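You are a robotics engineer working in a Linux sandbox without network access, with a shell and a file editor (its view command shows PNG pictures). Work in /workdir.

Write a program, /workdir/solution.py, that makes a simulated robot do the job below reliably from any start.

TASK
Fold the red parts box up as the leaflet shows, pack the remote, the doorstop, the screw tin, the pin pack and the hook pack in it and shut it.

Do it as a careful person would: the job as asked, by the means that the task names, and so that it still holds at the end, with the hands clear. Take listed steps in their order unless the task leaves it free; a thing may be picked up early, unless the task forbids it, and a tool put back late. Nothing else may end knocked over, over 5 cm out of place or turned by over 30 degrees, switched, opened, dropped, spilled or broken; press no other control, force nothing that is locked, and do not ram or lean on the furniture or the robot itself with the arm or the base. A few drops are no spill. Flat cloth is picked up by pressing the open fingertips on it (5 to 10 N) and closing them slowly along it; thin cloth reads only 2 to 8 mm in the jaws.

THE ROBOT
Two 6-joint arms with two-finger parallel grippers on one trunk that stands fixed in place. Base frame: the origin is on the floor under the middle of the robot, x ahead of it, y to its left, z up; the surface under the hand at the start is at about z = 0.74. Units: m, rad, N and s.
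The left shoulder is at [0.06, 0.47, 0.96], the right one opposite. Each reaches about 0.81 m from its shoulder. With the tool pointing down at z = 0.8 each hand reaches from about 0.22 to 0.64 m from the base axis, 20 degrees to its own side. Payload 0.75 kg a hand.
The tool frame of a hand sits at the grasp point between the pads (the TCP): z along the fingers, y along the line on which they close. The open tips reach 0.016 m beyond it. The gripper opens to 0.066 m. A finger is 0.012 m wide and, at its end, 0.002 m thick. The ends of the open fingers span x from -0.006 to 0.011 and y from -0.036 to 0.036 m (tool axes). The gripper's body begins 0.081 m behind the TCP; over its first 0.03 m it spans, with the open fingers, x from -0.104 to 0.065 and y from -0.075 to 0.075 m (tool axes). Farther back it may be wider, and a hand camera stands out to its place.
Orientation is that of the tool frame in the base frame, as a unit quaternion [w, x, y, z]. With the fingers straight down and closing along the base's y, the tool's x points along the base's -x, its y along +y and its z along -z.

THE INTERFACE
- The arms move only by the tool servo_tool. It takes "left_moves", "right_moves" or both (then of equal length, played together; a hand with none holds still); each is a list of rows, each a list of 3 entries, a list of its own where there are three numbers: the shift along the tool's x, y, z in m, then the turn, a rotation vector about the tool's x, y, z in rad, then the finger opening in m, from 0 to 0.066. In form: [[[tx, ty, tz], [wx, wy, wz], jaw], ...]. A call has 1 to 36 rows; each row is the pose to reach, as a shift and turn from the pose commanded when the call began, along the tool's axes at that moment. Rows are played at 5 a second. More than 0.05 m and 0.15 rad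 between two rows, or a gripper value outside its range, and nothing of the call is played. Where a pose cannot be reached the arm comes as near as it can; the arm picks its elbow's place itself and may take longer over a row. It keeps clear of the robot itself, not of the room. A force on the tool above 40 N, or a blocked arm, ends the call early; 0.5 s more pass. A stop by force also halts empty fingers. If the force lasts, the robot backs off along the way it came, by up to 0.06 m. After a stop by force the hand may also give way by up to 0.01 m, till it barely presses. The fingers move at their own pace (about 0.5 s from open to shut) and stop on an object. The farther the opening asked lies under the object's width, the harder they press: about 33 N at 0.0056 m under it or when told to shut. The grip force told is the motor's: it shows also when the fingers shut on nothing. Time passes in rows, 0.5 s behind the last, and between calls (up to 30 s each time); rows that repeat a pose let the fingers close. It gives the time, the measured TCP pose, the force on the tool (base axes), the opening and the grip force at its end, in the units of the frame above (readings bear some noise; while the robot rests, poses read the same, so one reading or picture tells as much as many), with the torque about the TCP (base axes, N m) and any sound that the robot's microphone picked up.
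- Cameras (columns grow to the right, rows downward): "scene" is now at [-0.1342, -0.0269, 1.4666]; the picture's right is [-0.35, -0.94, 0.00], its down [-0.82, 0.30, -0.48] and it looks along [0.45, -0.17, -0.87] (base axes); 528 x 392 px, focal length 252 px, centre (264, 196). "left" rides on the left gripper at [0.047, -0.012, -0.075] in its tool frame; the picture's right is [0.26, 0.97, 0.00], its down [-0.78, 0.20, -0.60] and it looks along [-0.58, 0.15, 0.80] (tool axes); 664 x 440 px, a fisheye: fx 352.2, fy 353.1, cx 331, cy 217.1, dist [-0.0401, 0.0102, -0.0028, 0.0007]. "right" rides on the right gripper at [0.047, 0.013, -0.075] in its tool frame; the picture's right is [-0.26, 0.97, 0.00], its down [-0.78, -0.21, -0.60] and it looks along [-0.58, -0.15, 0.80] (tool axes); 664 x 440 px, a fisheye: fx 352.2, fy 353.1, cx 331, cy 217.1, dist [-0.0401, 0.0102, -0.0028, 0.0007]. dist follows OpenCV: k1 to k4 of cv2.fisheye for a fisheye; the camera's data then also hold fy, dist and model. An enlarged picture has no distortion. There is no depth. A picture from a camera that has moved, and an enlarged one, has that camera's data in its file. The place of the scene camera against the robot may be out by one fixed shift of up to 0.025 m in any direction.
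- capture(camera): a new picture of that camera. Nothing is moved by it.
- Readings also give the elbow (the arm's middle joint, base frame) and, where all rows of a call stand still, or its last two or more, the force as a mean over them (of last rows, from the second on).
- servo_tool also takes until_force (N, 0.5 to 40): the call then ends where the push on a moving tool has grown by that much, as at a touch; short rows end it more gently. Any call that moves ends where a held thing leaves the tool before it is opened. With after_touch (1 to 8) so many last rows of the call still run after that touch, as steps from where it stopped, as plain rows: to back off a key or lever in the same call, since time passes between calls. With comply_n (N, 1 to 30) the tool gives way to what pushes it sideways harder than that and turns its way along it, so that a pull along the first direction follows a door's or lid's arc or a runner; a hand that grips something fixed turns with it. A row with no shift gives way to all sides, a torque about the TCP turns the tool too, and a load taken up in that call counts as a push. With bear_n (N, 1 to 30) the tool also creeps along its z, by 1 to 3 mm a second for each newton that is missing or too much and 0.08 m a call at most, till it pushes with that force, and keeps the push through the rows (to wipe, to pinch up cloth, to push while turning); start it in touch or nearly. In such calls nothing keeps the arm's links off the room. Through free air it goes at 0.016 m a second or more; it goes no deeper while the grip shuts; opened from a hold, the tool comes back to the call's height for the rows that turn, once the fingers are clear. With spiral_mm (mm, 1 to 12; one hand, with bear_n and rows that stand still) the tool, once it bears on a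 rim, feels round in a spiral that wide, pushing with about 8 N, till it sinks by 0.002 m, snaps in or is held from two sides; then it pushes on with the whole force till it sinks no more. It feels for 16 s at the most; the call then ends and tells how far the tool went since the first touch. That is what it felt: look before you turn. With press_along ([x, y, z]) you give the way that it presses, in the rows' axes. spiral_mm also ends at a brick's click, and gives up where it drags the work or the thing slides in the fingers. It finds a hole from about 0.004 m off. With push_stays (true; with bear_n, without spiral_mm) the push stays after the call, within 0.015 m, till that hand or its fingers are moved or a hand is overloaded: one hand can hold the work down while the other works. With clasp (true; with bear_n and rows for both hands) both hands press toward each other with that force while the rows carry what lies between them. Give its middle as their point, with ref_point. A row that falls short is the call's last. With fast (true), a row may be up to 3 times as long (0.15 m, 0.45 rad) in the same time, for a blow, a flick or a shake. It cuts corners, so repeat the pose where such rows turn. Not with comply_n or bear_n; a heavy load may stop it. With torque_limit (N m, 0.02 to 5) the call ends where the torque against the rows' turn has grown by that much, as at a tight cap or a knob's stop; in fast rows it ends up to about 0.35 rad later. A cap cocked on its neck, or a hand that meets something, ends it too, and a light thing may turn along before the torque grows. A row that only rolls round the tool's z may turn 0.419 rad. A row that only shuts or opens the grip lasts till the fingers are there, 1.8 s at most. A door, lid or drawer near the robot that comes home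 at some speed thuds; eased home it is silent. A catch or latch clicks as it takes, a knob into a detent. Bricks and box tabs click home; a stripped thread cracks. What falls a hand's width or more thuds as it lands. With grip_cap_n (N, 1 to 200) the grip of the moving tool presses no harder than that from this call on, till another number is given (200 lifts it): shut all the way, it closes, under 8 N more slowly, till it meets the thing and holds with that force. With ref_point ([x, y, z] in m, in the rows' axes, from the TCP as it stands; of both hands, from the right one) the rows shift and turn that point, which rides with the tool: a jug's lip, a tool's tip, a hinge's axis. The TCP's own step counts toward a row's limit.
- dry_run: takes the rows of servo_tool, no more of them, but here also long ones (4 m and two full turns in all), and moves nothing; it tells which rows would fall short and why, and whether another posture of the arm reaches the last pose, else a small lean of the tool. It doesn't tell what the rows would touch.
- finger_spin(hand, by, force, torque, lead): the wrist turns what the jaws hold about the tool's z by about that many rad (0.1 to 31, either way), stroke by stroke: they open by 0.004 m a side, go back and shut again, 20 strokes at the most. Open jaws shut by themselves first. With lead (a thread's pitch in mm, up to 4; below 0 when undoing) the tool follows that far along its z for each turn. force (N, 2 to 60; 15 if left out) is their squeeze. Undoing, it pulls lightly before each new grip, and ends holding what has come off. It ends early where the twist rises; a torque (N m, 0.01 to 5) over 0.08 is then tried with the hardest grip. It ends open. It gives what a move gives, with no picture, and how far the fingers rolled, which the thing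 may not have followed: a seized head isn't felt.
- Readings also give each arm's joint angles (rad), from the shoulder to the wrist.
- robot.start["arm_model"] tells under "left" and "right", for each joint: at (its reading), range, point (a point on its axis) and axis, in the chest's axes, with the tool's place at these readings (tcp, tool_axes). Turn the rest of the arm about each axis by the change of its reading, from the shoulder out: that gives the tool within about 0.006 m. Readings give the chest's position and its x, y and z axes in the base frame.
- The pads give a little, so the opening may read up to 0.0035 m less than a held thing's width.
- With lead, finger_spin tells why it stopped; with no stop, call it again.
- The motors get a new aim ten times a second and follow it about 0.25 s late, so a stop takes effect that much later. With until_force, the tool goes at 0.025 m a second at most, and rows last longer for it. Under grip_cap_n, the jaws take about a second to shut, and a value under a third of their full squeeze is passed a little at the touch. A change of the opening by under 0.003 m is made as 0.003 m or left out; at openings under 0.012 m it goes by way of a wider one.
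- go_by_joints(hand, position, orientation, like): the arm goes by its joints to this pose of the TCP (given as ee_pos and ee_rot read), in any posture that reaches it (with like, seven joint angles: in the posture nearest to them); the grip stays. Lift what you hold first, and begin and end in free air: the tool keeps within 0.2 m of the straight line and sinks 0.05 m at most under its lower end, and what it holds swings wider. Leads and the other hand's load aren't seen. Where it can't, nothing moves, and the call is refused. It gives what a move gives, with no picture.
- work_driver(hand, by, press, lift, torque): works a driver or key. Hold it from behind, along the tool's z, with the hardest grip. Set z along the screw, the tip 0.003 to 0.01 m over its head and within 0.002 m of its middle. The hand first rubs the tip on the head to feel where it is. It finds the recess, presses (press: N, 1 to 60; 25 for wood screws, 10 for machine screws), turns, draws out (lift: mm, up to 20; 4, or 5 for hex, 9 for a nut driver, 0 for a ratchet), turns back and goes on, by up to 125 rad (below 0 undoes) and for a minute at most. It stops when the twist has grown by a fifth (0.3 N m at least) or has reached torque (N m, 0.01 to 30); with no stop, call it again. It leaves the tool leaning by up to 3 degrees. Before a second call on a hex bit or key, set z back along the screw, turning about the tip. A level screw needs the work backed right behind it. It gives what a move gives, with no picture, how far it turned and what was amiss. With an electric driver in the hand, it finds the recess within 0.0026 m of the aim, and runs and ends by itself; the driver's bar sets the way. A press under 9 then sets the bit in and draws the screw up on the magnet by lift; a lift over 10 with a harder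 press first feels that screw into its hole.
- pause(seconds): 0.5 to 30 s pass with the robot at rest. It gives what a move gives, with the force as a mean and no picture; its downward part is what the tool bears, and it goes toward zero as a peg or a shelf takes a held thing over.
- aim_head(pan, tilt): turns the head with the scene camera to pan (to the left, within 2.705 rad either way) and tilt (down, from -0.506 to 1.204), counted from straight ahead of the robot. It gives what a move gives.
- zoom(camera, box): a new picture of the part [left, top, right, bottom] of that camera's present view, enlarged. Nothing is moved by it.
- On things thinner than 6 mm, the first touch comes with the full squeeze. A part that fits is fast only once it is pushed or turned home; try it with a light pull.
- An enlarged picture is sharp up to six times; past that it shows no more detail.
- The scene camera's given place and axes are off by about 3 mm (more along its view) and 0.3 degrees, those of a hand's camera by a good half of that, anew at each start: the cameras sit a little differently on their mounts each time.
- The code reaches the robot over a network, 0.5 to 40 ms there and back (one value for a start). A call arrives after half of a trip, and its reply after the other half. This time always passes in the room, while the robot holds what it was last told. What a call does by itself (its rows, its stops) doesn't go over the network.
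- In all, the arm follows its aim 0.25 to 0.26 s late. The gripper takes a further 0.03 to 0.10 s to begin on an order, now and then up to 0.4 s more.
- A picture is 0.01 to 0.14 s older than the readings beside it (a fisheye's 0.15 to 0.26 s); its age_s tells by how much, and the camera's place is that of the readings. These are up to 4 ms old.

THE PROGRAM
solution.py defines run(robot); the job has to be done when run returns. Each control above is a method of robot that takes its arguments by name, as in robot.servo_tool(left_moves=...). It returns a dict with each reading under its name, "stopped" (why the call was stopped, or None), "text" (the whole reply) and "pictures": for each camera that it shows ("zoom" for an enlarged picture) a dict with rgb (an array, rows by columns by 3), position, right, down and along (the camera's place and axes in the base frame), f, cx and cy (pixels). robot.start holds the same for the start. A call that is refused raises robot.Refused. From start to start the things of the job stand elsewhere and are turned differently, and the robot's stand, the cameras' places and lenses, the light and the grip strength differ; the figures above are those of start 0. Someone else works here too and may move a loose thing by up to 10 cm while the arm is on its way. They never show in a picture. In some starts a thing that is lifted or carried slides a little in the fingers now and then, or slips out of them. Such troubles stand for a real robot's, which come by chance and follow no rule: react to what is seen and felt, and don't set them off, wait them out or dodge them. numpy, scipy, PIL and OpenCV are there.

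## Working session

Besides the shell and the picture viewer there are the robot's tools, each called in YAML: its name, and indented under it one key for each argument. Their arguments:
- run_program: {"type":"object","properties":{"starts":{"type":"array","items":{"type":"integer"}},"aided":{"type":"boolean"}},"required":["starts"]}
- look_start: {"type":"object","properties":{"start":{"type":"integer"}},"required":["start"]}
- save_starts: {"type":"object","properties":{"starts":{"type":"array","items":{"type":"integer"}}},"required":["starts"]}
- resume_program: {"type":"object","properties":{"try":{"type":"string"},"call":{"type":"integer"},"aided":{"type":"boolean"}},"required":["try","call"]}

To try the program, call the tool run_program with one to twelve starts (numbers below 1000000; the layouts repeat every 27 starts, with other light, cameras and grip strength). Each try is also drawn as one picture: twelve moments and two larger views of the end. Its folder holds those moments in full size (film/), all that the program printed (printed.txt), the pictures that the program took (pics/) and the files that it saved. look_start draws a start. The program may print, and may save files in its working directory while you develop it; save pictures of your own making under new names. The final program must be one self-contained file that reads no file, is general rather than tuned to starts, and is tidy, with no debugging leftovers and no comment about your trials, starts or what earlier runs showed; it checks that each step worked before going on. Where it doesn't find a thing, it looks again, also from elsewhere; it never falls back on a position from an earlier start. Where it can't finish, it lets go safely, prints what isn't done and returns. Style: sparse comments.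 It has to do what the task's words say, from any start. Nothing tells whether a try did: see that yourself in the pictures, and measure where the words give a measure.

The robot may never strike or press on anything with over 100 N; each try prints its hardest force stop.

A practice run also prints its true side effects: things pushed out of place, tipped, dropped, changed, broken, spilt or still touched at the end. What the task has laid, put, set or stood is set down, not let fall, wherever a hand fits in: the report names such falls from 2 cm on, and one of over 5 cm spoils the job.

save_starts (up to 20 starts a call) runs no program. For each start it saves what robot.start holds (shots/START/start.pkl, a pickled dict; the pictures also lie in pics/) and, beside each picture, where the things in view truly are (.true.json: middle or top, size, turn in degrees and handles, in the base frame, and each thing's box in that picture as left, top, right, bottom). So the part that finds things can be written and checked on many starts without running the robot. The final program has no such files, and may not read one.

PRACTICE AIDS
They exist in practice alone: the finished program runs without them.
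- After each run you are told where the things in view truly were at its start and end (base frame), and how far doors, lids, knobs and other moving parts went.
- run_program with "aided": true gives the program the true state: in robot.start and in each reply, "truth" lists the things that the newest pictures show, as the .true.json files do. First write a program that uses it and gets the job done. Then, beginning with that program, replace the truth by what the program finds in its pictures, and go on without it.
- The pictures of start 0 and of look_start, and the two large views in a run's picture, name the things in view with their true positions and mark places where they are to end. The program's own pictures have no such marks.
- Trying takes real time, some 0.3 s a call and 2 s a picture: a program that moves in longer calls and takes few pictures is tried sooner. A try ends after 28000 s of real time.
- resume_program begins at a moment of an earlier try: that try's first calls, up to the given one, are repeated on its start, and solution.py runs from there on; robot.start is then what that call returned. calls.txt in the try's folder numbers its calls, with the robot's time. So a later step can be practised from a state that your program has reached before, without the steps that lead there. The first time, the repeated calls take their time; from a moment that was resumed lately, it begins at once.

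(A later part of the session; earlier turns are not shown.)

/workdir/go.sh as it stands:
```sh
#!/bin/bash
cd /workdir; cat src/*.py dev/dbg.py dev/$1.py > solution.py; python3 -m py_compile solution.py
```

```bash
cd /workdir && cat src/30_blank.py src/40_box.py
```

```text
# The blank's frame: origin under the middle of its floor, y toward the front wall, z up.
CARD = 0.003
SIDE, FRONT, WALL = 0.1015, 0.0915, 0.0532
EAR_HINGE, EAR_END, RIM, INNER, INNER_END = 0.0882, 0.1485, 0.1446, 0.1515, 0.2027
WING, WING_END, FLAP, FLAP_END = 0.0963, 0.1421, 0.318, 0.3633
HALF_OUTLINE = [(0.038, INNER_END), (0.039, 0.2057), (0.072, 0.2057), (0.073, INNER_END), (0.096, INNER_END),
                (0.099, 0.147), (0.1025, RIM), (0.105, 0.1483), (0.1425, 0.1483), (0.1527, 0.129), (0.1527, 0.089),
                (0.1547, 0.089), (0.1547, -0.089), (0.1527, -0.089), (0.1527, -0.129), (0.1427, -0.1486),
                (0.105, -0.1486), (0.0975, -RIM), (0.0965, -0.151), (0.1052, -0.1544), (0.1153, -0.1604),
                (0.1253, -0.1713), (0.1341, -0.185), (WING_END, -0.201), (WING_END, -0.2944), (0.0975, -0.312),
                (0.0975, -0.319), (0.0924, -0.319), (0.0804, -FLAP_END)]
OUTLINE = np.array(HALF_OUTLINE + [(-x, y) for x, y in HALF_OUTLINE[::-1]])


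def edge_points(corners, step=0.004):
    """Points along a clockwise polygon, with their outward normals."""
    points, normals = [], []
    for a, b in zip(corners, np.roll(corners, -1, 0)):
        length = norm(b - a)
        if length > 0.012:
            d = (b - a) / length
            for t in np.linspace(0.003, length - 0.003, int(length / step)):
                points.append([*(a + d * t), CARD])
                normals.append([-d[1], d[0], 0])
    return np.array(points), np.array(normals)


EDGE, EDGE_OUT = edge_points(OUTLINE)


def find_edges(view, M, X, out, reach):
    """Where the card's edge shows near the points X, for a camera at M: indices, pixels, normals."""
    uv, n = across_edge(view, M, X, np.cross(out, EZ), out)
    s = np.arange(-reach - 1, reach + 1.1, 0.5)
    red = sample(view.red, uv[:, None] + s[None, :, None] * n[:, None])
    drop = red[:, :-4] - red[:, 4:]
    k, i = drop[:, 1:-1].argmax(1) + 1, np.arange(len(uv))
    a, b, c = drop[i, k - 1], drop[i, k], drop[i, k + 1]
    found = uv + (s[k + 2] + np.clip(0.25 * (a - c) / np.minimum(a - 2 * b + c, -1e-6), -0.5, 0.5))[:, None] * n
    inside = sample(view.red, found - 4 * n)
    good = ((b > 0.3 * inside) & (inside > 30) & view.holds(found, 8) & ((X - M[:3, 3]) @ M[:3, 2] > 0.02)
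            & (sample(view.lum, found + 6 * n) > 0.6 * sample(view.lum, found - 4 * n)))
    return i[good], found[good], n[good]


def fit_camera(view, B):
    """The camera's pose in the frame of the flat blank, which is near B, and the fit's information."""
    M = inv(B) @ view.M
    for reach in (40, 28, 18, 10, 6, 4):
        i, found, n = find_edges(view, M, EDGE, EDGE_OUT, reach)
        if len(i) < 50:
            return None

        def off(x):
            uv = view.project(EDGE[i], M @ pose(x[:3], rotvec(x[3:])))
            return ((uv - found) * n).sum(1), np.r_[x[:3] * 20, x[3:] * 2] * reach
        x, left, information = fit(off, np.zeros(6), max(reach / 6, 0.5))
        M = M @ pose(x[:3], rotvec(x[3:]))
    close = abs(left) < 1
    return (M, information) if close.mean() > 0.7 and close.sum() > 50 else None


def is_red(rgb):
    r, g, b = np.moveaxis(rgb.astype(np.float32), -1, 0)
    return (r > 1.55 * g + 4) & (r > 1.5 * b + 4) & (g - b < 0.2 * (r - b) + 4)


def table_grid(cell, z=TABLE, x=(0.05, 0.9), y=(-0.85, 0.6)):
    xs, ys = np.meshgrid(np.arange(*x, cell), np.arange(*y, cell), indexing='ij')
    return np.stack([xs, ys, np.full(xs.shape, z)], -1)


def search_blank(view):
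    """Best match of the flat blank's outline with the red on the table, and the share of it that is red."""
    cell, half = 0.005, 80
    grid = table_grid(cell)
    rgb, seen = view.warp(grid)
    red = is_red(rgb) & seen
    hidden = ~seen | (rgb.max(-1) < 0.5 * np.median(rgb[red][:, 0]) if red.any() else False)
    score = np.where(red, 1, np.where(hidden, 0, -1)).astype(np.float32)
    best = (-1,)
    for yaw in np.radians(np.arange(0, 360, 2)):
        shape = np.zeros((2 * half + 1,) * 2, np.uint8)
        corners = OUTLINE @ rotvec([0, 0, yaw])[:2, :2].T / cell + half
        cv2.fillPoly(shape, [np.round(corners[:, ::-1] * 8).astype(np.int32)], 1, shift=3)
        match = cv2.filter2D(score, -1, shape.astype(np.float32), borderType=cv2.BORDER_CONSTANT) / shape.sum()
        i, j = np.unravel_index(match.argmax(), match.shape)
        best = max(best, (match[i, j], *grid[i, j, :2], wrap(yaw)))
    return flat_pose(*best[1:]), best[0]


def twist_between(A, B):
    D = inv(A) @ B
    return np.r_[D[:3, 3], logrot(D[:3, :3])]


def calibrate(rig, sightings, B):
    """Fit the arms' errors and the blank's pose to the camera poses seen from the flat blank."""
    n = len(ERROR_SPREAD)
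    floor = np.diag([0.0005] * 3 + [0.002] * 3) ** 2
    notes = [(rig.arms.index(v.arm), v, v.arm.levers(v.q), M, np.linalg.cholesky(inv(inv(H + np.eye(6)) + floor)).T)
             for v, M, H in sightings]

    def off(x):
        blank = flat_pose(*x[-3:])
        parts = [W @ twist_between(blank @ M, v.arm.true_pose(v.q, x[k * n:k * n + n], levers) @ v.arm.camera(v))
                 for k, v, levers, M, W in notes]
        return np.concatenate(parts), x[:2 * n] / np.tile(ERROR_SPREAD, 2)
    x = np.r_[rig.left.error, rig.right.error, B[:2, 3], yaw_of(B)]
    x, left, _ = fit(off, fit(off, x, 30, 2)[0], 3, 2)
    for k, arm in enumerate(rig.arms):
        arm.error = x[k * n:k * n + n]
        arm.goal = arm.true_pose(arm.q_goal)
    return flat_pose(*x[-3:]), left.reshape(-1, 6)


def mirrored(points):
    return points + [(-x, y) for x, y in points[::-1]]


def panel_table():
    """name: parent, a point of its crease, the way from there to its free edge, its corners; all as it lies flat."""
    table = {
        'floor': (None, (0, 0), (0, 1), mirrored([(SIDE, FRONT), (SIDE, -FRONT)])),
        'front': ('floor', (0, FRONT), (0, 1), mirrored([(0.1025, RIM), (0.1025, FRONT)])),
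        'top': ('front', (0, RIM), (0, 1), mirrored([(0.099, INNER), (0.099, RIM)])),
        'inner': ('top', (0, INNER), (0, 1), mirrored(HALF_OUTLINE[:5] + [(0.099, INNER)])),
        'back': ('floor', (0, -FRONT), (0, -1), mirrored([(0.1025, -FRONT), (0.1025, -RIM)])),
        'lid': ('back', (0, -RIM), (0, -1), mirrored([(0.0975, -RIM), (0.0975, -FLAP)])),
        'flap': ('lid', (0, -FLAP), (0, -1), mirrored([(0.0924, -FLAP), (0.0804, -FLAP_END)]))}
    ear = [(0.105, EAR_HINGE), (0.105, EAR_END), (0.1425, EAR_END), (0.1527, 0.129), (0.1527, EAR_HINGE)]
    side = [(SIDE, 0.089), (SIDE + WALL, 0.089), (SIDE + WALL, -0.089), (SIDE, -0.089)]
    wing = HALF_OUTLINE[19:27]
    for name, s in (('near', -1), ('far', 1)):
        table[name] = ('floor', (s * SIDE, 0), (s, 0), [(s * x, y) for x, y in side][::s])
        table[name + ' wing'] = ('lid', (s * WING, -0.248), (s, 0), [(s * x, y) for x, y in wing][::s])
        for end, e in (('front', 1), ('back', -1)):
            table[f'{name} {end} ear'] = (name, (s * 0.128, e * EAR_HINGE), (0, e),
                                          [(s * x, e * y) for x, y in ear][::s * e])
    return {name: (parent, np.array([*at, CARD / 2]), np.array([*out, 0.]), np.array(corners))
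            for name, (parent, at, out, corners) in table.items()}


PANELS = panel_table()


class Box:
    """Pose of the floor and angles of the creases, in degrees."""

    def __init__(self, B):
        self.B = B
        self.angle = dict.fromkeys(PANELS, 0.)

    def frames(self):
        frames = {None: self.B}
        for name, (parent, at, out, _) in PANELS.items():
            frames[name] = frames[parent] @ about(at, np.cross(out, EZ), self.angle[name])
        return frames

    def bend(self, name):
        return self.angle[name] + (self.angle['inner'] if name == 'top' else 0)

    def crease(self, name):
        """Frame on a crease: x along it, y toward the unfolded panel, z off the parent's inner face."""
        parent, at, out, _ = PANELS[name]
        return self.frames()[parent] @ pose(at, np.c_[np.cross(out, EZ), out, EZ])
```

```bash
cd /workdir && cat src/50_fold.py dev/dbg.py dev/e10.py
```

```text
WIDE = OPEN + GAP
HOVER = 0.12
PRESS = 21
# Angle to which a crease is folded, and where it then comes to rest.
FOLDED, RESTS = [12, 30, 60, 75, 135, 150, 180], [0, 10, 25, 35, 76, 87, 110]
LENGTH = {'near': WALL, 'far': WALL, 'front': WALL + 0.0015, 'near wing': WING_END - WING, 'far wing': WING_END - WING,
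          'flap': FLAP_END - FLAP}


def profile(name, angle):
    """A folded panel's cross-section in its crease's frame: its outer face, and the inner corner of its edge."""
    links = [(INNER - RIM, angle / 2), (INNER_END - INNER, angle)] if name == 'top' else [(LENGTH[name], angle)]
    p, outer = np.zeros(2), []
    for length, a in links:
        way, off = np.array([cosd(a), sind(a)]), CARD / 2 * np.array([sind(a), -cosd(a)])
        outer += [p + off + way * t for t in np.linspace(0, length, int(length / 0.0005))]
        p = p + way * length
    return np.array(outer), p - off


def tip_height(lean):
    return CARD / 2 + 0.002 * max(sind(lean), 0)


def in_hand(points, inset, lean):
    """Across and up the fingers, from the tip that stands on the parent panel."""
    p = points - [-inset, tip_height(lean)]
    return p @ [cosd(lean), sind(lean)], p @ [-sind(lean), cosd(lean)]


def gap_for(name, angle, inset, lean):
    outer, end = profile(name, angle)
    across, up = in_hand(np.r_[outer, [end]], inset, lean)
    return np.max((across - up * PAD_SLOPE)[up > min(0, up.max() - 1e-4)])


def rolling_way(name, rest, inset, tilt, most=36):
    """(angle, lean, gap) while the panel's edge sticks to the outer finger and the hand rolls."""
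    angles = np.arange(rest, 110, 0.5)
    ends = np.array([profile(name, a)[1] for a in angles])
    bite = in_hand(ends[0], inset, tilt)[1]
    way = [(angles[abs(in_hand(ends, inset, lean)[1] - bite).argmin()], lean) for lean in np.linspace(tilt, most, 14)]
    return [(angle, lean, gap_for(name, angle, inset, lean)) for angle, lean in way]


def sliding_way(name, rest, inset, target, most=40):
    """(angle, lean, gap) while the closing outer finger pushes the panel over."""
    radius, lean, way = min(0.8 * inset, 0.03), 0, []
    for angle in np.linspace(rest, target, int(abs(target - rest) / 5) + 2):
        if way and angle > 55:
            lean = min(np.degrees(np.arctan2(radius * sind(angle), inset + radius * cosd(angle))), lean + 4.5, most)
        across, up = in_hand(profile(name, angle)[1], inset, lean)
        if way and across + up * PAD_SLOPE < 0.002:
            break
        way.append((angle, lean, gap_for(name, angle, inset, lean)))
    return way


def stand(C, inset, lean, gap, rise, flip):
    """The hand with one fingertip at inset inside the crease C."""
    R = turn(EX, lean) @ axes(-EZ, flip * EY)
    return C @ pose([0, -inset, tip_height(lean) + rise] - R @ [0.003, -flip * gap / 2, TIP], R)


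def tips_at(p, R):
    return pose(p - R @ [0.003, 0, TIP], R)


def lifted(M, height):
    return pose([0, 0, height]) @ M


def pushing(M, point, force):
    return np.r_[force, np.cross(point - M[:3, 3], force)]


def easiest(arm, options):
    """Of (choice, way of poses) pairs, the choice that the arm follows best, with its first joints."""
    ease, q, choice = max(((*arm.posture(way)[::-1], choice) for choice, way in options), key=lambda o: o[0])
    if ease < 0:
        raise Failed('a place is out of reach')
    return choice, q


def withdraw(rig, arm, jaw=OPEN):
    """Open where the hand stands and leave along the fingers."""
    here = arm.goal
    rig.move(arm, [(here, jaw)] * 3, grip_cap_n=200)
    out = here @ pose([0, 0, -0.06])
    rig.move(arm, [out, lifted(out, max(TABLE + HOVER + TIP - out[2, 3], 0))], step=0.02)


def pry(rig, arm, box, name, target, hold=0):
    """One fingertip stands inside the crease while the other finger takes the panel's edge up and over."""
    rest = box.bend(name)
    reach, height = profile(name, rest)[0].max(0)
    inset = min(WIDE - 0.0065 - reach, 0.05)
    places = [(box.crease(name) @ pose([x, 0, 0]), flip) for x in (0,) for flip in (1, -1)]
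    (C, flip), q = easiest(arm, [((C, flip), [stand(C, inset, 0, WIDE, HOVER, flip), stand(C, inset, -5, WIDE, 0, flip),
                                              stand(C, inset, 40, 0.04, 0, flip)]) for C, flip in places])

    def pressing(lean, gap, under=0., force=PRESS):
        M = stand(C, inset, lean, gap, 0, flip)
        return M, gap - GAP - under, pushing(M, apply(C, [0, -inset, 0]), -force * EZ)

    def roll(way, under, force=PRESS, **options):
        rig.move(arm, [pressing(lean, min(gap, WIDE), under, force) for _, lean, gap in way], step=0.008, **options)

    def outer_finger_bears():
        return arm.torque @ C[:3, 0] > 0.1

    rig.travel(arm, stand(C, inset, 0, WIDE, HOVER, flip), q)
    rig.move(arm, [(stand(C, inset, -1, WIDE, height + 0.008, flip), OPEN)], step=0.02, grip_cap_n=200)
    rig.settle(arm)
    try:
        tilt = -1
        rig.move(arm, [stand(C, inset, tilt, WIDE, 0.003, flip), pressing(tilt, WIDE)], step=0.008)
        S(rig, arm, C, 'touch', flip)
        if rest < 4:
            while not outer_finger_bears() and tilt > -5.5:
                tilt -= 0.5
                rig.move(arm, [pressing(tilt, WIDE)])
            while outer_finger_bears() and tilt < 1:
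                tilt += 0.4
                rig.move(arm, [pressing(tilt, WIDE)])
        for _ in range(4):
            if rest > 45:
                break
            steep = gap_for(name, 55, inset, tilt)
            gap = gap_for(name, rest, inset, tilt)
            rig.move(arm, [(pressing(tilt, gap)[0], steep - GAP, pressing(tilt, gap)[2])] * 5, grip_cap_n=9)
            S(rig, arm, C, f'pinch {tilt:.1f} {rest:.0f} {gap - GAP:.4f}', flip)
            if arm.width + GAP < gap - 0.003 and rest > 20:
                rest = 55
                break
            if rest < 4:
                more = np.clip(arm.width + GAP - gap, 0.001 - inset, 0.006)
                C, inset = C @ pose([0, more, 0]), inset + more
            way = rolling_way(name, rest, inset, tilt)
            roll(way[1:], 0.01)
            S(rig, arm, C, 'want %.0f/%.0f/%.4f' % (*way[-1][:2], way[-1][2] - GAP), flip)
            if arm.squeeze < 2 and rest < 20:
                raise Stopped('the edge slipped')
            rest, tilt = np.interp(way[-1][0], FOLDED, RESTS) + 10 * (arm.squeeze < 2), -1
            roll([(0, lean, gap + 0.005) for _, lean, gap in way[:1:-3]] + [(0, tilt, WIDE)], 0, 15, twist=0.12)
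        way = sliding_way(name, rest, inset, target)
        roll(way + way[-1:] * (1 + 5 * hold), 0.001, grip_cap_n=12)
        S(rig, arm, C, 'want %.0f/%.0f/%.4f' % (*way[-1][:2], way[-1][2] - GAP), flip)
        back = [(0, lean, gap + 0.005) for angle, lean, gap in way[::-2] if angle > way[-1][0] / 2]
        roll(back + [(0, 5, back[-1][2] + 0.005)], 0, 15, twist=0.12, grip_cap_n=200)
        rig.move(arm, [stand(C, inset, 0, arm.jaw + GAP, 0.004, flip), stand(C, inset, 0, arm.jaw + GAP, HOVER, flip)], step=0.025)
    except Stopped:
        withdraw(rig, arm)
    S(rig, arm, C, 'left', flip)


def wall_grip(box, name, along, flip, bite=0.025):
    """The hand on a standing wall, from above."""
    C, angle = box.crease(name), box.angle[name]
    up = C[:3, :3] @ [0, cosd(angle), sind(angle)]
    return tips_at(apply(C, [along, 0, 0]) + up * (WALL - bite), axes(-up, flip * C[:3, 1]))


def shift_box(rig, arm, box, name, B):
    """Slide the box to B by a standing wall."""
    ways = [[lifted(M, HOVER), M, B @ inv(box.B) @ M] for M in (wall_grip(box, name, 0, flip) for flip in (1, -1))]
    (above, start, end), q = easiest(arm, [(way, way) for way in ways])
    rig.travel(arm, above, q)
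    rig.move(arm, [(start @ pose([0, 0, -0.04]), 0.03), start], grip_cap_n=200)
    rig.move(arm, [(start, 0)] * 5, grip_cap_n=18)
    rig.move(arm, [lifted(start, 0.002), lifted(end, 0.002), end], step=0.008, twist=0.04)
    withdraw(rig, arm, 0.03)
    box.B = B


def ear_grip(box, name, angle, flip, bite=0.02, radius=0.038):
    wall, C = PANELS[name][0], box.crease(name)
    up = box.frames()[wall][:3, :3] @ PANELS[wall][2]
    way, normal = C[:3, :3] @ [0, cosd(angle), sind(angle)], C[:3, :3] @ [0, -sind(angle), cosd(angle)]
    return tips_at(C[:3, 3] + up * (0.0247 - bite) + way * radius, axes(-up, flip * normal))


def fold_ear(rig, arm, box, name, target):
    """Take a standing ear from above and turn it about its crease."""
    rest = box.angle[name]
    angles = np.linspace(rest, target, int((target - rest) / 6) + 2)
    ways = [[ear_grip(box, name, a, flip) for a in angles] for flip in (1, -1)]
    way, q = easiest(arm, [(way, [lifted(way[0], HOVER)] + way[::5] + way[-1:]) for way in ways])
    rig.travel(arm, lifted(way[0], HOVER), q)
    rig.move(arm, [(way[0] @ pose([0, 0, -0.035]), 0.025), way[0]], grip_cap_n=200)
    rig.move(arm, [(way[0], 0)] * 5, grip_cap_n=15)
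    print('   grip', arm.width, arm.force, tstr(rig.reply))
    down = np.r_[-EAR_PUSH * EZ, 0, 0, 0]
    for k in range(0, len(way), 9):
        rig.move(arm, [(M, 0, down) for M in way[k:k + 9]], twist=0.12)
        print('   ear', round(angles[k:k + 9][-1]), arm.width, arm.force, tstr(rig.reply))
    rig.move(arm, [(way[-1], 0, down)] * 20)
    rig.move(arm, [(M, 0, down) for M, a in zip(way[::-1], angles[::-1]) if a > np.interp(target, FOLDED, RESTS)], twist=0.12)
    withdraw(rig, arm, 0.025)


EAR_PUSH = 3


import pickle, json, os
np.set_printoptions(precision=4, suppress=True, linewidth=200)
def show(rig,arm,tag='',B=None):
    M=arm.where();G=arm.goal;p=apply(M,EZ*TIP);g=apply(G,EZ*TIP)
    if B is not None: p=apply(inv(B),p);g=apply(inv(B),g)
    s=[k+': '+str(v) for k,v in rig.reply.items() if 'sound' in k or 'heard' in k]
    print(f"{tag:8s} t={rig.clock:.0f} {arm.name[0]} tip",np.round(p*1000,1),'off',np.round((p-g)*1000,1),'rot',np.round(np.degrees(logrot(M[:3,:3]@G[:3,:3].T)),1),'F',arm.force,'w',arm.width,arm.squeeze,*s)
def truth(r,B=None):
    o=[]
    for t in r.get('truth',[]):
        if t['name']=='red parts box': o.append(f"box {t['centre']} yaw {t['yaw']} tilt {t['tilt']}")
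        elif 'now' in t and 'red parts' in t['name']: o.append(f"{t['name'][14:]}={t['now']:.0f}") if abs(t['now'])>.4 else 0
    print('   TRUTH','; '.join(o))
class Counting:
    def __init__(s,robot,n=0): s._r=robot;s.n=n;s.start=robot.start;s.Refused=robot.Refused
    def __getattr__(s,k):
        if k.startswith('_'): raise AttributeError(k)
        f=getattr(s._r,k)
        def g(**kw):
            s.n+=1;r=f(**kw)
            if k in('servo_tool','go_by_joints'):
                h=kw.get('hand') or ('left' if 'left_moves' in kw else 'right');w,x,y,z=r[h+'_ee_rot'];Rm=Rotation.from_quat([x,y,z,w]).as_matrix()
                open('trace.txt','a').write(f"{s.n} t={r['clock']:.0f} {k[:5]} {h[0]} n={len(kw.get(h+'_moves',[]))} p={np.round(np.array(r[h+'_ee_pos'])*1000)} z={np.round(Rm[:,2],2)} w={r[h+'_grip_width']} {r[h+'_finger_force']} F={r[h+'_ft_force']} | {tstr(r)}\n")
            if r.get('stopped'): print('STOP',s.n,k,r['stopped'])
            for l in r.get('text','').split('\n'):
                if k in('servo_tool','go_by_joints','pause') and not l.startswith(('clock','left_','right_','chest','head pan','right joints allow','left joints allow','stops so far','stopped in')): print('NOTE',s.n,l,[x for x in r if not x.startswith(('clock','left','right','chest','head','text','truth','pictures','stopped'))])
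            return r
        return g
def _enc(o):
    if isinstance(o,Arm): return ('ARM',dict(o.__dict__))
    return o
def save(rig,name,**extra):
    d={k:v for k,v in rig.__dict__.items() if k not in('robot','left','right','arms','wide','last')}
    w=dict(rig.wide.__dict__);w.pop('arm',None)
    pickle.dump((rig.robot.n,d,[dict(a.__dict__) for a in rig.arms],w,rig.robot.start,extra),open(f'ck_{name}.pkl','wb'))
    print('CHECKPOINT',name,'call',rig.robot.n)
def load(robot,path):
    n,d,arms,w,start,extra=pickle.load(open(path,'rb'))
    robot=Counting(robot,n);robot.start=start
    rig=Rig.__new__(Rig);rig.__dict__.update(d);rig.robot=robot;rig.arms=[]
    for a in arms:
        A=Arm.__new__(Arm);A.push=NO_PUSH;A.__dict__.update(a);rig.arms.append(A)
    rig.left,rig.right=rig.arms
    rig.wide=View.__new__(View);rig.wide.__dict__.update(w)
    return rig,extra
def look(rig,B,c=(0,0,0),r=0.13):
    z=rig.zoom(apply(B,np.array(c)+np.array([[r,r,0],[-r,-r,0],[r,-r,0],[-r,r,0]])));truth(rig.last);return z
def setup(robot):
    robot=Counting(robot);rig=Rig(robot);L,R=rig.arms
    rig.travel(L,pose([0.22,0.42,1.08],DOWN),L.q)
    rig.travel(R,pose([0.3,-0.62,1.08],DOWN),R.q)
    v=rig.aim_head(np.array([0.42,-0.15,TABLE]))
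    B,sc=search_blank(v)
    z=rig.zoom(apply(B,EDGE),10);truth(rig.last)
    S=[]
    for x,y,h,spin,tx,ty in [(-.08,-.08,.24,0,0,0),(-.02,-.16,.18,80,0,15),(0,0.0,.17,170,0,0),(0,-.03,.18,100,-25,0),(-.03,-.25,.16,30,10,25),(-.06,0,.16,10,25,10),(0,.02,.16,-80,20,0),(0,-.1,.15,-60,0,-25),(-.05,-.1,.18,0,-25,0)]:
        M=pose(apply(B,[x,y,h]),turn(EX,tx)@turn(EY,ty)@turn(EZ,spin)@DOWN)
        q0=R.q.copy();q0[3]=0;q0[5]=q0[0]-np.radians(spin)
        try: rig.travel(R,M,q0)
        except Failed as e: print(e);continue
        R.note_lag()
        rig.move(R,[R.goal]);view=rig.hand_view(R)
        f=fit_camera(view,B)
        if f: S.append((view,*f))
    B,res=calibrate(rig,S,B);print('B',B[:2,3],np.degrees(yaw_of(B)),len(S),np.round(res.std(0),1),np.round(R.error*1000))
    f=fit_camera(z,B);M=B@f[0];rig.scene_shift=M@inv(z.given);print('scene shift',(M-z.given)[:3,3],np.degrees(logrot(rig.scene_shift[:3,:3])))
    return rig,B
def tipat(p,R,y=0): return pose(np.asarray(p)-R@[0.0025,y,TIP],R)
def peek(rig,arm,side=-1,half=60):
    """zoom of the hand camera on a fingertip"""
    v=rig.hand_view(arm) if not hasattr(arm,'tipuv') else None
    if v is not None: arm.mount0=v.mount;arm.tipuv=(v.f,v.c,v.k)
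    V=View.__new__(View);V.f,V.c,V.k=arm.tipuv;V.M=arm.mount0
    uv=V.project(np.array([.0025,side*(arm.width/2+.0015),TIP]))
    r=rig.robot.zoom(camera=arm.name,box=[int(uv[0]-half*1.5),int(uv[1]-half),int(uv[0]+half*1.5),int(uv[1]+half)]);truth(r)
TN={'right side':'near','left side':'far','front wall':'front','wall top':'top','inner wall':'inner','back wall':'back','lid':'lid','lid flap':'flap','right lid wing':'near wing','left lid wing':'far wing'}
for a,b in(('right','near'),('left','far')):
    for e_ in('front','back'): TN[f'{a} {e_} ear']=f'{b} {e_} ear'
def angs(r): return {TN[t['name'][14:]]:t['now'] for t in r.get('truth',[]) if 'now' in t and t['name'][14:] in TN}
def tstr(r):
    b=[f"{t['centre']} {t['yaw']-180 if t['yaw']>0 else t['yaw']+180:.0f}/{t['tilt']}" for t in r.get('truth',[]) if t['name']=='red parts box']
    return ' '.join(b)+' '+' '.join(f"{''.join(w[0] for w in k.split()) if ' ' in k else k}={v:.0f}" for k,v in angs(r).items() if abs(v)>.5)
def S(rig,arm,C,tag,flip=1):
    p=apply(inv(C)@arm.where(),[.0025,-flip*(arm.width+GAP)/2,TIP]);d=np.degrees(logrot(arm.where()[:3,:3]@arm.goal[:3,:3].T))@C[:3,:3]
    print(f"{tag:22s} anchor",np.round(p*1000,1),'rot',np.round(d,1),'Fz',arm.force[2],'w',arm.width,arm.squeeze,'|',tstr(rig.reply))
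def true_box(rig,box):
    look_at=apply(box.B,[[.16,.2,0],[-.16,-.37,0],[.16,-.37,0],[-.16,.2,0]])
    rig.zoom(look_at);r=rig.last;box.angle.update(angs(r))
    P=[];Q=[]
    for t in r['truth']:
        n=TN.get(t['name'][14:])
        if t['name']=='red parts box': P.append([0,0]);Q.append(t['centre'][:2]);yaw=np.radians(t['yaw']-180)
        elif n in('near','far','front','back'): P.append(PANELS[n][1][:2]);Q.append(t['pivot'][:2])
    P,Q=np.array(P),np.array(Q)
    if len(P)>2:
        a,b=P-P.mean(0),Q-Q.mean(0);yaw=np.arctan2((a[:,0]*b[:,1]-a[:,1]*b[:,0]).sum(),(a*b).sum())
    c=Q.mean(0)-rotvec([0,0,yaw])[:2,:2]@P.mean(0)
    T=flat_pose(*c,yaw)
    if not hasattr(rig,'true_off'): rig.true_off=box.B@inv(T)
    box.B=rig.true_off@T;return box
def run(robot):
    rig,e=load(robot,'/workdir/runs/022_start4/ck_cal.pkl');L,R=rig.arms;box=Box(e['B']);arm=R
    for name in('near','far'):
        for k in range(5):
            true_box(rig,box)
            if box.angle[name]>72 or k==4: break
            pry(rig,arm,box,name,135 if box.angle[name]>45 else 115,4*(box.angle[name]>45))
        save(rig,name,B=box.B)
        if name=='near': shift_box(rig,arm,box,name,flat_pose(.405,-.23,0))
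    for name in('near front ear','far front ear','near back ear','far back ear'):
        true_box(rig,box);fold_ear(rig,arm,box,name,150)
    true_box(rig,box);print(tstr(rig.last))
    save(rig,'ears',B=box.B)
```

```bash
cd /workdir && sed -i 's/flat_pose(.405,-.23,0)/flat_pose(.395,-.27,0)/' dev/e10.py && ./go.sh e10 && cat mont.py && ls runs/028_start4 && cat runs/028_start4/printed.txt | head -60
```

```text
import sys
from PIL import Image, ImageDraw
import os
cols=int(sys.argv[1]); files=sys.argv[2:]
ims=[Image.open(f).convert('RGB') for f in files]
w=max(i.width for i in ims);h=max(i.height for i in ims)
rows=(len(ims)+cols-1)//cols
M=Image.new('RGB',(w*cols,h*rows))
for k,(i,f) in enumerate(zip(ims,files)):
    ImageDraw.Draw(i).text((3,3),os.path.basename(f),fill=(255,255,0))
    M.paste(i,((k%cols)*w,(k//cols)*h))
if M.width>1800:
    M=M.resize((1800,int(M.height*1800/M.width)),Image.LANCZOS)
M.save('/tmp/m.png')
calls.txt
ck_far.pkl
ck_near.pkl
film
film.png
pics
printed.txt
solution.py
trace.txt
touch                  anchor [-0.3 -8.3  1.1] rot [-0.2  0.3  0.1] Fz 26.6 w 0.0661 0.0 | [0.404, -0.175, 0.741] -6/0 
pinch -2.1 0 0.0592    anchor [-0.6 -7.2  1.2] rot [0.1 0.5 0.3] Fz 26.2 w 0.0627 7.6 | [0.404, -0.175, 0.741] -6/0 
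want 44/36/0.0553      anchor [-0.4 -7.5  1.9] rot [-0.4  0.4  0.8] Fz 29.3 w 0.0585 6.2 | [0.404, -0.175, 0.741] -6/0 near=45
pinch -1.0 17 0.0560   anchor [-0.4 -5.2  1.3] rot [0.1 0.7 0.1] Fz 22.4 w 0.0574 7.7 | [0.404, -0.175, 0.741] -6/0 near=18
want 61/36/0.0507      anchor [ 0.  -6.3  1.7] rot [-0.2  0.6  0.8] Fz 29.0 w 0.0524 7.3 | [0.404, -0.175, 0.741] -6/0 near=61
pinch -1.0 26 0.0526   anchor [-0.5 -4.7  1.2] rot [-0.1  0.6  0. ] Fz 22.7 w 0.0442 6.1 | [0.404, -0.175, 0.741] -6/0 near=43
want 115/40/0.0136     anchor [-0.2 -4.5  2.2] rot [-0.5  0.8  0.2] Fz 25.4 w 0.0095 0.1 | [0.404, -0.175, 0.741] -6/0 near=120
left                   anchor [  2.2  -7.8 122. ] rot [-0.2  0.1 -0. ] Fz -5.9 w 0.0434 0.0 | [0.406, -0.174, 0.742] -6/0 near=62
touch                  anchor [ -3.2 -33.1   1.3] rot [ 0.1  0.5 -0.3] Fz 24.0 w 0.0655 0.1 | [0.406, -0.174, 0.741] -6/0 near=61
STOP 59 servo_tool stopped in row 24 (right hand): the held thing left the tool; the commanded pose is now the measured one
want 135/40/0.0222     anchor [ -1.5 -33.    2.4] rot [-0.2  0.8  0.8] Fz 19.2 w 0.0218 2.1 | [0.407, -0.174, 0.741] -6/0 near=139 nfe=-8 nbe=-8
left                   anchor [  2.2 -38.3 130.2] rot [-1.5 -1.1 -0.3] Fz -6.7 w 0.0638 0.1 | [0.418, -0.172, 0.742] -6/0 near=80 nfe=-1 nbe=-1
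CHECKPOINT near call 63
touch                  anchor [-1.7 -6.   1.5] rot [0.3 0.3 0.1] Fz 24.2 w 0.0661 0.1 | [0.407, -0.227, 0.741] 1/0 near=79
pinch -2.6 0 0.0592    anchor [-1.7 -5.6  1.6] rot [ 0.5  0.1 -0.1] Fz 15.4 w 0.0532 7.2 | [0.407, -0.227, 0.741] 1/0 near=79
want 45/36/0.0552      anchor [-0.1 -7.   1.5] rot [-0.7  0.4 -0.6] Fz 7.6 w 0.0434 0.0 | [0.405, -0.227, 0.741] 1/0 near=79
pinch -1.0 18 0.0559   anchor [-0.7 -9.1  1.6] rot [-0.3  0.1  0.2] Fz 17.1 w 0.0532 7.6 | [0.403, -0.228, 0.742] 2/0 near=79
want 61/36/0.0506      anchor [-0.2 -8.9  1.6] rot [-0.9 -0.  -0.4] Fz 9.8 w 0.0398 0.0 | [0.404, -0.228, 0.741] 1/0 near=79
pinch -1.0 36 0.0471   anchor [-1.3 -9.6  1.7] rot [ 0.6  0.4 -0.2] Fz 13.7 w 0.0538 7.1 | [0.403, -0.228, 0.741] 2/0 near=79
want 81/36/0.0389      anchor [-0.2 -9.1  1.6] rot [-0.8 -0.2  0. ] Fz 9.2 w 0.0283 0.1 | [0.403, -0.228, 0.741] 1/0 far=1 near=79 nfe=-1
want 115/40/0.0136     anchor [  0.4 -10.7   1. ] rot [-0.3  0.  -0.1] Fz 22.4 w 0.0137 0.2 | [0.399, -0.229, 0.742] 2/0 near=79 nfe=-1
left                   anchor [ -1.5  -7.6 121.6] rot [-0.2  0.   0.3] Fz -5.7 w 0.0442 0.0 | [0.4, -0.229, 0.742] 2/0 near=79
touch                  anchor [-0.6 -7.5  1.4] rot [ 0.2 -0.  -0.1] Fz 26.8 w 0.0661 0.7 | [0.4, -0.229, 0.741] 2/0 near=79
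pinch -2.6 0 0.0592    anchor [-0.7 -6.3  1.7] rot [ 0.4 -0.2 -0. ] Fz 17.0 w 0.0543 7.3 | [0.401, -0.229, 0.741] 2/0 near=79
want 45/36/0.0552      anchor [ 0.3 -7.   1.5] rot [-0.6 -0.1 -0.4] Fz 8.4 w 0.0442 0.0 | [0.399, -0.229, 0.741] 2/0 far=2 near=79
pinch -1.0 18 0.0559   anchor [-0.3 -9.1  1.8] rot [0.  0.  0.4] Fz 17.9 w 0.054 7.8 | [0.398, -0.23, 0.742] 2/0 far=2 near=79
want 61/36/0.0506      anchor [ 0.3 -8.4  1.4] rot [-0.9  0.  -0.5] Fz 12.3 w 0.0398 0.0 | [0.398, -0.23, 0.741] 2/0 far=5 near=79
pinch -1.0 36 0.0471   anchor [ -0.4 -10.    1.6] rot [ 0.5  0.3 -0.1] Fz 15.7 w 0.0538 7.4 | [0.397, -0.23, 0.741] 2/0 far=5 near=79
want 81/36/0.0389      anchor [ 0.9 -9.9  1.2] rot [-1.   0.2 -0.8] Fz 14.5 w 0.0277 0.1 | [0.393, -0.231, 0.742] 2/0 far=4 near=79 nfe=-1
STOP 114 servo_tool stopped in row 17 (right hand): the force on the tool passed its limit at 48 N (the readings are from after the stop); the commanded pose is now the measured one
left                   anchor [ -7.3 -58.8 104.6] rot [0.6 0.4 0. ] Fz -7.3 w 0.0658 0.0 | [0.382, -0.235, 0.742] 2/0 far=17 near=79 nfe=-1
touch                  anchor [ 0.1 -8.6  1.5] rot [ 0.3 -0.   0.1] Fz 26.0 w 0.0661 0.7 | [0.382, -0.235, 0.741] 2/0 far=17 near=79
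pinch -1.0 17 0.0579   anchor [-0.  -8.8  1.7] rot [ 0.2 -0.1  0.1] Fz 14.5 w 0.0529 7.7 | [0.382, -0.235, 0.741] 2/0 far=17 near=79
want 62/36/0.0517      anchor [  2.  -10.1   1.5] rot [-0.5 -0.1 -0.8] Fz 7.1 w 0.0476 7.8 | [0.377, -0.236, 0.741] 2/0 far=53 near=79
pinch -1.0 27 0.0540   anchor [ -1.2 -11.1   1.5] rot [-0.4 -0.1 -0. ] Fz 14.7 w 0.0465 6.2 | [0.376, -0.237, 0.741] 2/0 far=22 near=79
want 115/40/0.0152     anchor [  0.1 -14.8   1.7] rot [ 1.1  0.6 -0.1] Fz 31.1 w 0.0437 13.1 | [0.372, -0.238, 0.741] 2/0 far=66 near=79 nfe=-1
left                   anchor [ -0.2 -10.4 121.2] rot [-0.  -0.2  0.3] Fz -5.6 w 0.0459 0.1 | [0.377, -0.238, 0.742] 3/0 far=35 near=79
touch                  anchor [  0.6 -17.8   1.2] rot [-0.   0.  -0.1] Fz 27.9 w 0.0661 0.4 | [0.377, -0.238, 0.741] 3/0 far=35 near=79
pinch -1.0 35 0.0563   anchor [  0.5 -17.8   1.3] rot [-0.2  0.  -0.1] Fz 18.4 w 0.0521 5.5 | [0.377, -0.238, 0.741] 3/0 far=37 near=79
want 115/40/0.0207     anchor [  0.7 -16.9   1.2] rot [-0.4  0.2 -0.2] Fz 20.2 w 0.0185 0.0 | [0.377, -0.238, 0.741] 3/0 far=114 near=79 nfe=-1
left                   anchor [ -0.5 -16.6 121.2] rot [-0.  -0.1 -0.1] Fz -6.9 w 0.0526 0.0 | [0.376, -0.238, 0.742] 3/0 far=60 near=79 nfe=-1
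CHECKPOINT far call 140
   grip 0.0022 [0.4 0.  2.1] [0.379, -0.239, 0.742] 3/0 nfe=-2 near=79 nbe=-1 far=59
   ear 46 0.0022 [ 5.2  9.2 -3.1] [0.376, -0.242, 0.742] 2/0 nfe=43 near=80 far=59 nbe=-1
   ear 98 0.0022 [ 5.6  9.3 -5.2] [0.376, -0.243, 0.742] 2/0 nfe=95 near=80 far=59 nbe=-1
   ear 150 0.0022 [ 5.3  6.8 -4. ] [0.375, -0.244, 0.741] 2/0 nfe=148 near=80 nbe=-1 far=59
Traceback (most recent call last):
  File "solution.py", line 912, in run
    true_box(rig,box);fold_ear(rig,arm,box,name,150)
                      ~~~~~~~~^^^^^^^^^^^^^^^^^^^^^^
  File "solution.py", line 788, in fold_ear
    way, q = easiest(arm, [(way, [lifted(way[0], HOVER)] + way[::5] + way[-1:]) for way in ways])
             ~~~~~~~^^^^^^^^^^^^^^^^^^^^^^^^^^^^^^^^^^^^^^^^^^^^^^^^^^^^^^^^^^^^^^^^^^^^^^^^^^^^^
  File "solution.py", line 684, in easiest
    raise Failed('a place is out of reach')
<run_path>.Failed: a place is out of reach
```

resume_program:
  try: "022_start4"
  call: 32
  aided: true

```text
start 4: the program crashed; ended at 203 s after 117 calls; force stops 0; side effects: none; picture: runs/029_start4/film.png
truly, at the start (base frame, m): red parts box middle [0.404, -0.175, 0.741], turned 174.0 degrees; remote middle [0.368, 0.081, 0.749], turned 91.0 degrees; red parts box inside top [0.404, -0.177, 0.743], turned 174.0 degrees; doorstop middle [0.33, 0.168, 0.751], turned -145.0 degrees; screw tin middle [0.478, 0.163, 0.75], turned -118.0 degrees; pin pack middle [0.584, 0.048, 0.75], turned 72.0 degrees; hook pack middle [0.697, 0.181, 0.75], turned 92.0 degrees; red parts box right side middle [0.277, -0.162, 0.741], turned to 0.0 degrees (shut 90.0, open 0.0); red parts box right front ear middle [0.289, -0.045, 0.741], turned to -0.0 degrees (shut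 90.0, open 0.0); red parts box front wall middle [0.416, -0.057, 0.741], turned to -0.0 degrees (shut 90.0, open 0.0); red parts box right back ear middle [0.265, -0.279, 0.741], turned to 0.0 degrees (shut 90.0, open 0.0); red parts box back wall middle [0.393, -0.293, 0.741], turned to -0.0 degrees (shut 90.0, open 0.0); red parts box wall top middle [0.419, -0.027, 0.741], turned to -0.0 degrees (shut 90.0, open 0.0); red parts box inner wall middle [0.422, 0.002, 0.741], turned to -0.0 degrees (shut 90.0, open 0.0); red parts box left side middle [0.532, -0.188, 0.741], turned to 0.0 degrees (shut 90.0, open 0.0); red parts box left front ear middle [0.544, -0.071, 0.741], turned to -0.0 degrees (shut 90.0, open 0.0)
truly, at the end (base frame, m): red parts box middle [0.371, -0.281, 0.742], turned 179.0 degrees; remote middle [0.368, 0.081, 0.749], turned 91.0 degrees; red parts box inside top [0.371, -0.283, 0.743], turned 179.0 degrees; doorstop middle [0.33, 0.168, 0.751], turned -145.0 degrees; screw tin middle [0.478, 0.163, 0.75], turned -118.0 degrees; pin pack middle [0.584, 0.048, 0.75], turned 72.0 degrees; hook pack middle [0.697, 0.181, 0.75], turned 92.0 degrees; red parts box right front ear middle [0.293, -0.19, 0.774], turned to 85.3 degrees (shut 90.0, open 0.0); red parts box right side middle [0.263, -0.28, 0.768], turned to 77.2 degrees (shut 90.0, open 0.0); red parts box front wall middle [0.372, -0.163, 0.742], turned to 0.1 degrees (shut 90.0, open 0.0); red parts box wall top middle [0.373, -0.133, 0.742], turned to -0.0 degrees (shut 90.0, open 0.0); red parts box inner wall middle [0.373, -0.104, 0.742], turned to -0.0 degrees (shut 90.0, open 0.0); red parts box right back ear middle [0.262, -0.397, 0.767], turned to -0.8 degrees (shut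 90.0, open 0.0); red parts box left front ear middle [0.5, -0.165, 0.742], turned to 0.1 degrees (shut 90.0, open 0.0); red parts box back wall middle [0.369, -0.399, 0.741], turned to -0.0 degrees (shut 90.0, open 0.0); red parts box left side middle [0.499, -0.283, 0.742], turned to 0.1 degrees (shut 90.0, open 0.0)
truly, parts that move: red parts box right side turns from 90 (shut) to 0 (open) degrees: 0 at the start, 0 to 136.1 on the way, 77.2 at the end; red parts box right front ear turns from 90 (shut) to 0 (open) degrees: -0 at the start, -4.4 to 147.3 on the way, 85.3 at the end; red parts box front wall turns from 90 (shut) to 0 (open) degrees: -0 at the start, -0 to 0.1 on the way, 0.1 at the end; red parts box right back ear turns from 90 (shut) to 0 (open) degrees: 0 at the start, -4.4 to 0 on the way, -0.8 at the end; red parts box back wall turns from 90 (shut) to 0 (open) degrees: -0 at the start, -0 to 0.3 on the way, -0 at the end; red parts box wall top turns from 90 (shut) to 0 (open) degrees: -0 at the start, -0 to -0 on the way, -0 at the end; red parts box inner wall turns from 90 (shut) to 0 (open) degrees: -0 at the start, -0 to -0 on the way, -0 at the end; red parts box left side turns from 90 (shut) to 0 (open) degrees: 0 at the start, 0 to 0.4 on the way, 0.1 at the end
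nchor [ 0.5 -6.8  1.3] rot [ 0.5  0.1 -0.3] Fz 14.7 w 0.058 6.9 | [0.393, -0.268, 0.741] 1/0 near=77
want 44/36/0.0544      anchor [ 1.8 -6.9  1.6] rot [-0.8  0.1 -0.6] Fz 6.5 w 0.0445 0.0 | [0.391, -0.269, 0.741] 1/0 near=77
left                   anchor [ -0.9 -45.5 103.5] rot [ 0.1 -0.2 -0.3] Fz -5.9 w 0.0655 0.1 | [0.387, -0.27, 0.742] 2/0 near=77 nfe=-1
touch                  anchor [-1.2 -5.7  1.4] rot [0.2 0.3 0. ] Fz 27.4 w 0.0661 1.0 | [0.387, -0.27, 0.741] 2/0 near=77
pinch -2.6 0 0.0591    anchor [-1.4 -5.8  1.4] rot [ 0.3  0.1 -0.1] Fz 15.9 w 0.0566 7.9 | [0.387, -0.27, 0.741] 2/0 near=77
want 44/36/0.0540      anchor [ 0.4 -5.2  1.5] rot [-0.8 -0.1 -0.5] Fz 8.7 w 0.0431 0.0 | [0.383, -0.271, 0.741] 1/0 near=77
left                   anchor [  0.6 -44.3 101.8] rot [-0.3 -0.3 -0.3] Fz -5.5 w 0.0655 0.1 | [0.379, -0.272, 0.742] 2/0 near=77 nfe=-1
touch                  anchor [ 0.7 -8.9  1.3] rot [ 0.2 -0.  -0. ] Fz 28.2 w 0.0658 0.8 | [0.379, -0.272, 0.741] 2/0 near=77
pinch -2.6 0 0.0591    anchor [ 0.8 -6.9  1.4] rot [0.9 0.1 0. ] Fz 15.3 w 0.0588 7.2 | [0.38, -0.272, 0.741] 2/0 near=77
want 45/36/0.0556      anchor [ 1.6 -8.   1.6] rot [-1.2  0.4 -0.6] Fz 6.1 w 0.0451 0.0 | [0.378, -0.273, 0.741] 2/0 near=77
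left                   anchor [ -1.4 -47.1 102.1] rot [-0.   0.1  0.4] Fz -6.3 w 0.0655 0.0 | [0.374, -0.274, 0.742] 2/0 near=77 nfe=-1
CHECKPOINT far call 137
   grip 0.0022 [-1.  -0.5  2.3] [0.374, -0.274, 0.742] 2/0 nfe=-1 near=77 nbe=-1
   ear 46 0.0022 [ 5.2  8.9 -5. ] [0.371, -0.278, 0.742] 0/0 nfe=43 near=77 nbe=-1
   ear 98 0.0022 [ 4.8  7.8 -5.7] [0.371, -0.281, 0.742] 0/0 nfe=94 near=77 nbe=-1
   ear 150 0.0022 [ 5.8  6.8 -5.3] [0.37, -0.282, 0.742] 0/0 nfe=147 near=77 nbe=-1
Traceback (most recent call last):
  File "solution.py", line 918, in run
    true_box(rig,box);fold_ear(rig,arm,box,name,150)
                      ~~~~~~~~^^^^^^^^^^^^^^^^^^^^^^
  File "solution.py", line 791, in fold_ear
    way, q = easiest(arm, [(way, [lifted(way[0], HOVER)] + way[::5] + way[-1:]) for way in ways])
             ~~~~~~~^^^^^^^^^^^^^^^^^^^^^^^^^^^^^^^^^^^^^^^^^^^^^^^^^^^^^^^^^^^^^^^^^^^^^^^^^^^^^
  File "solution.py", line 684, in easiest
    raise Failed('a place is out of reach')
<run_path>.Failed: a place is out of reach
```

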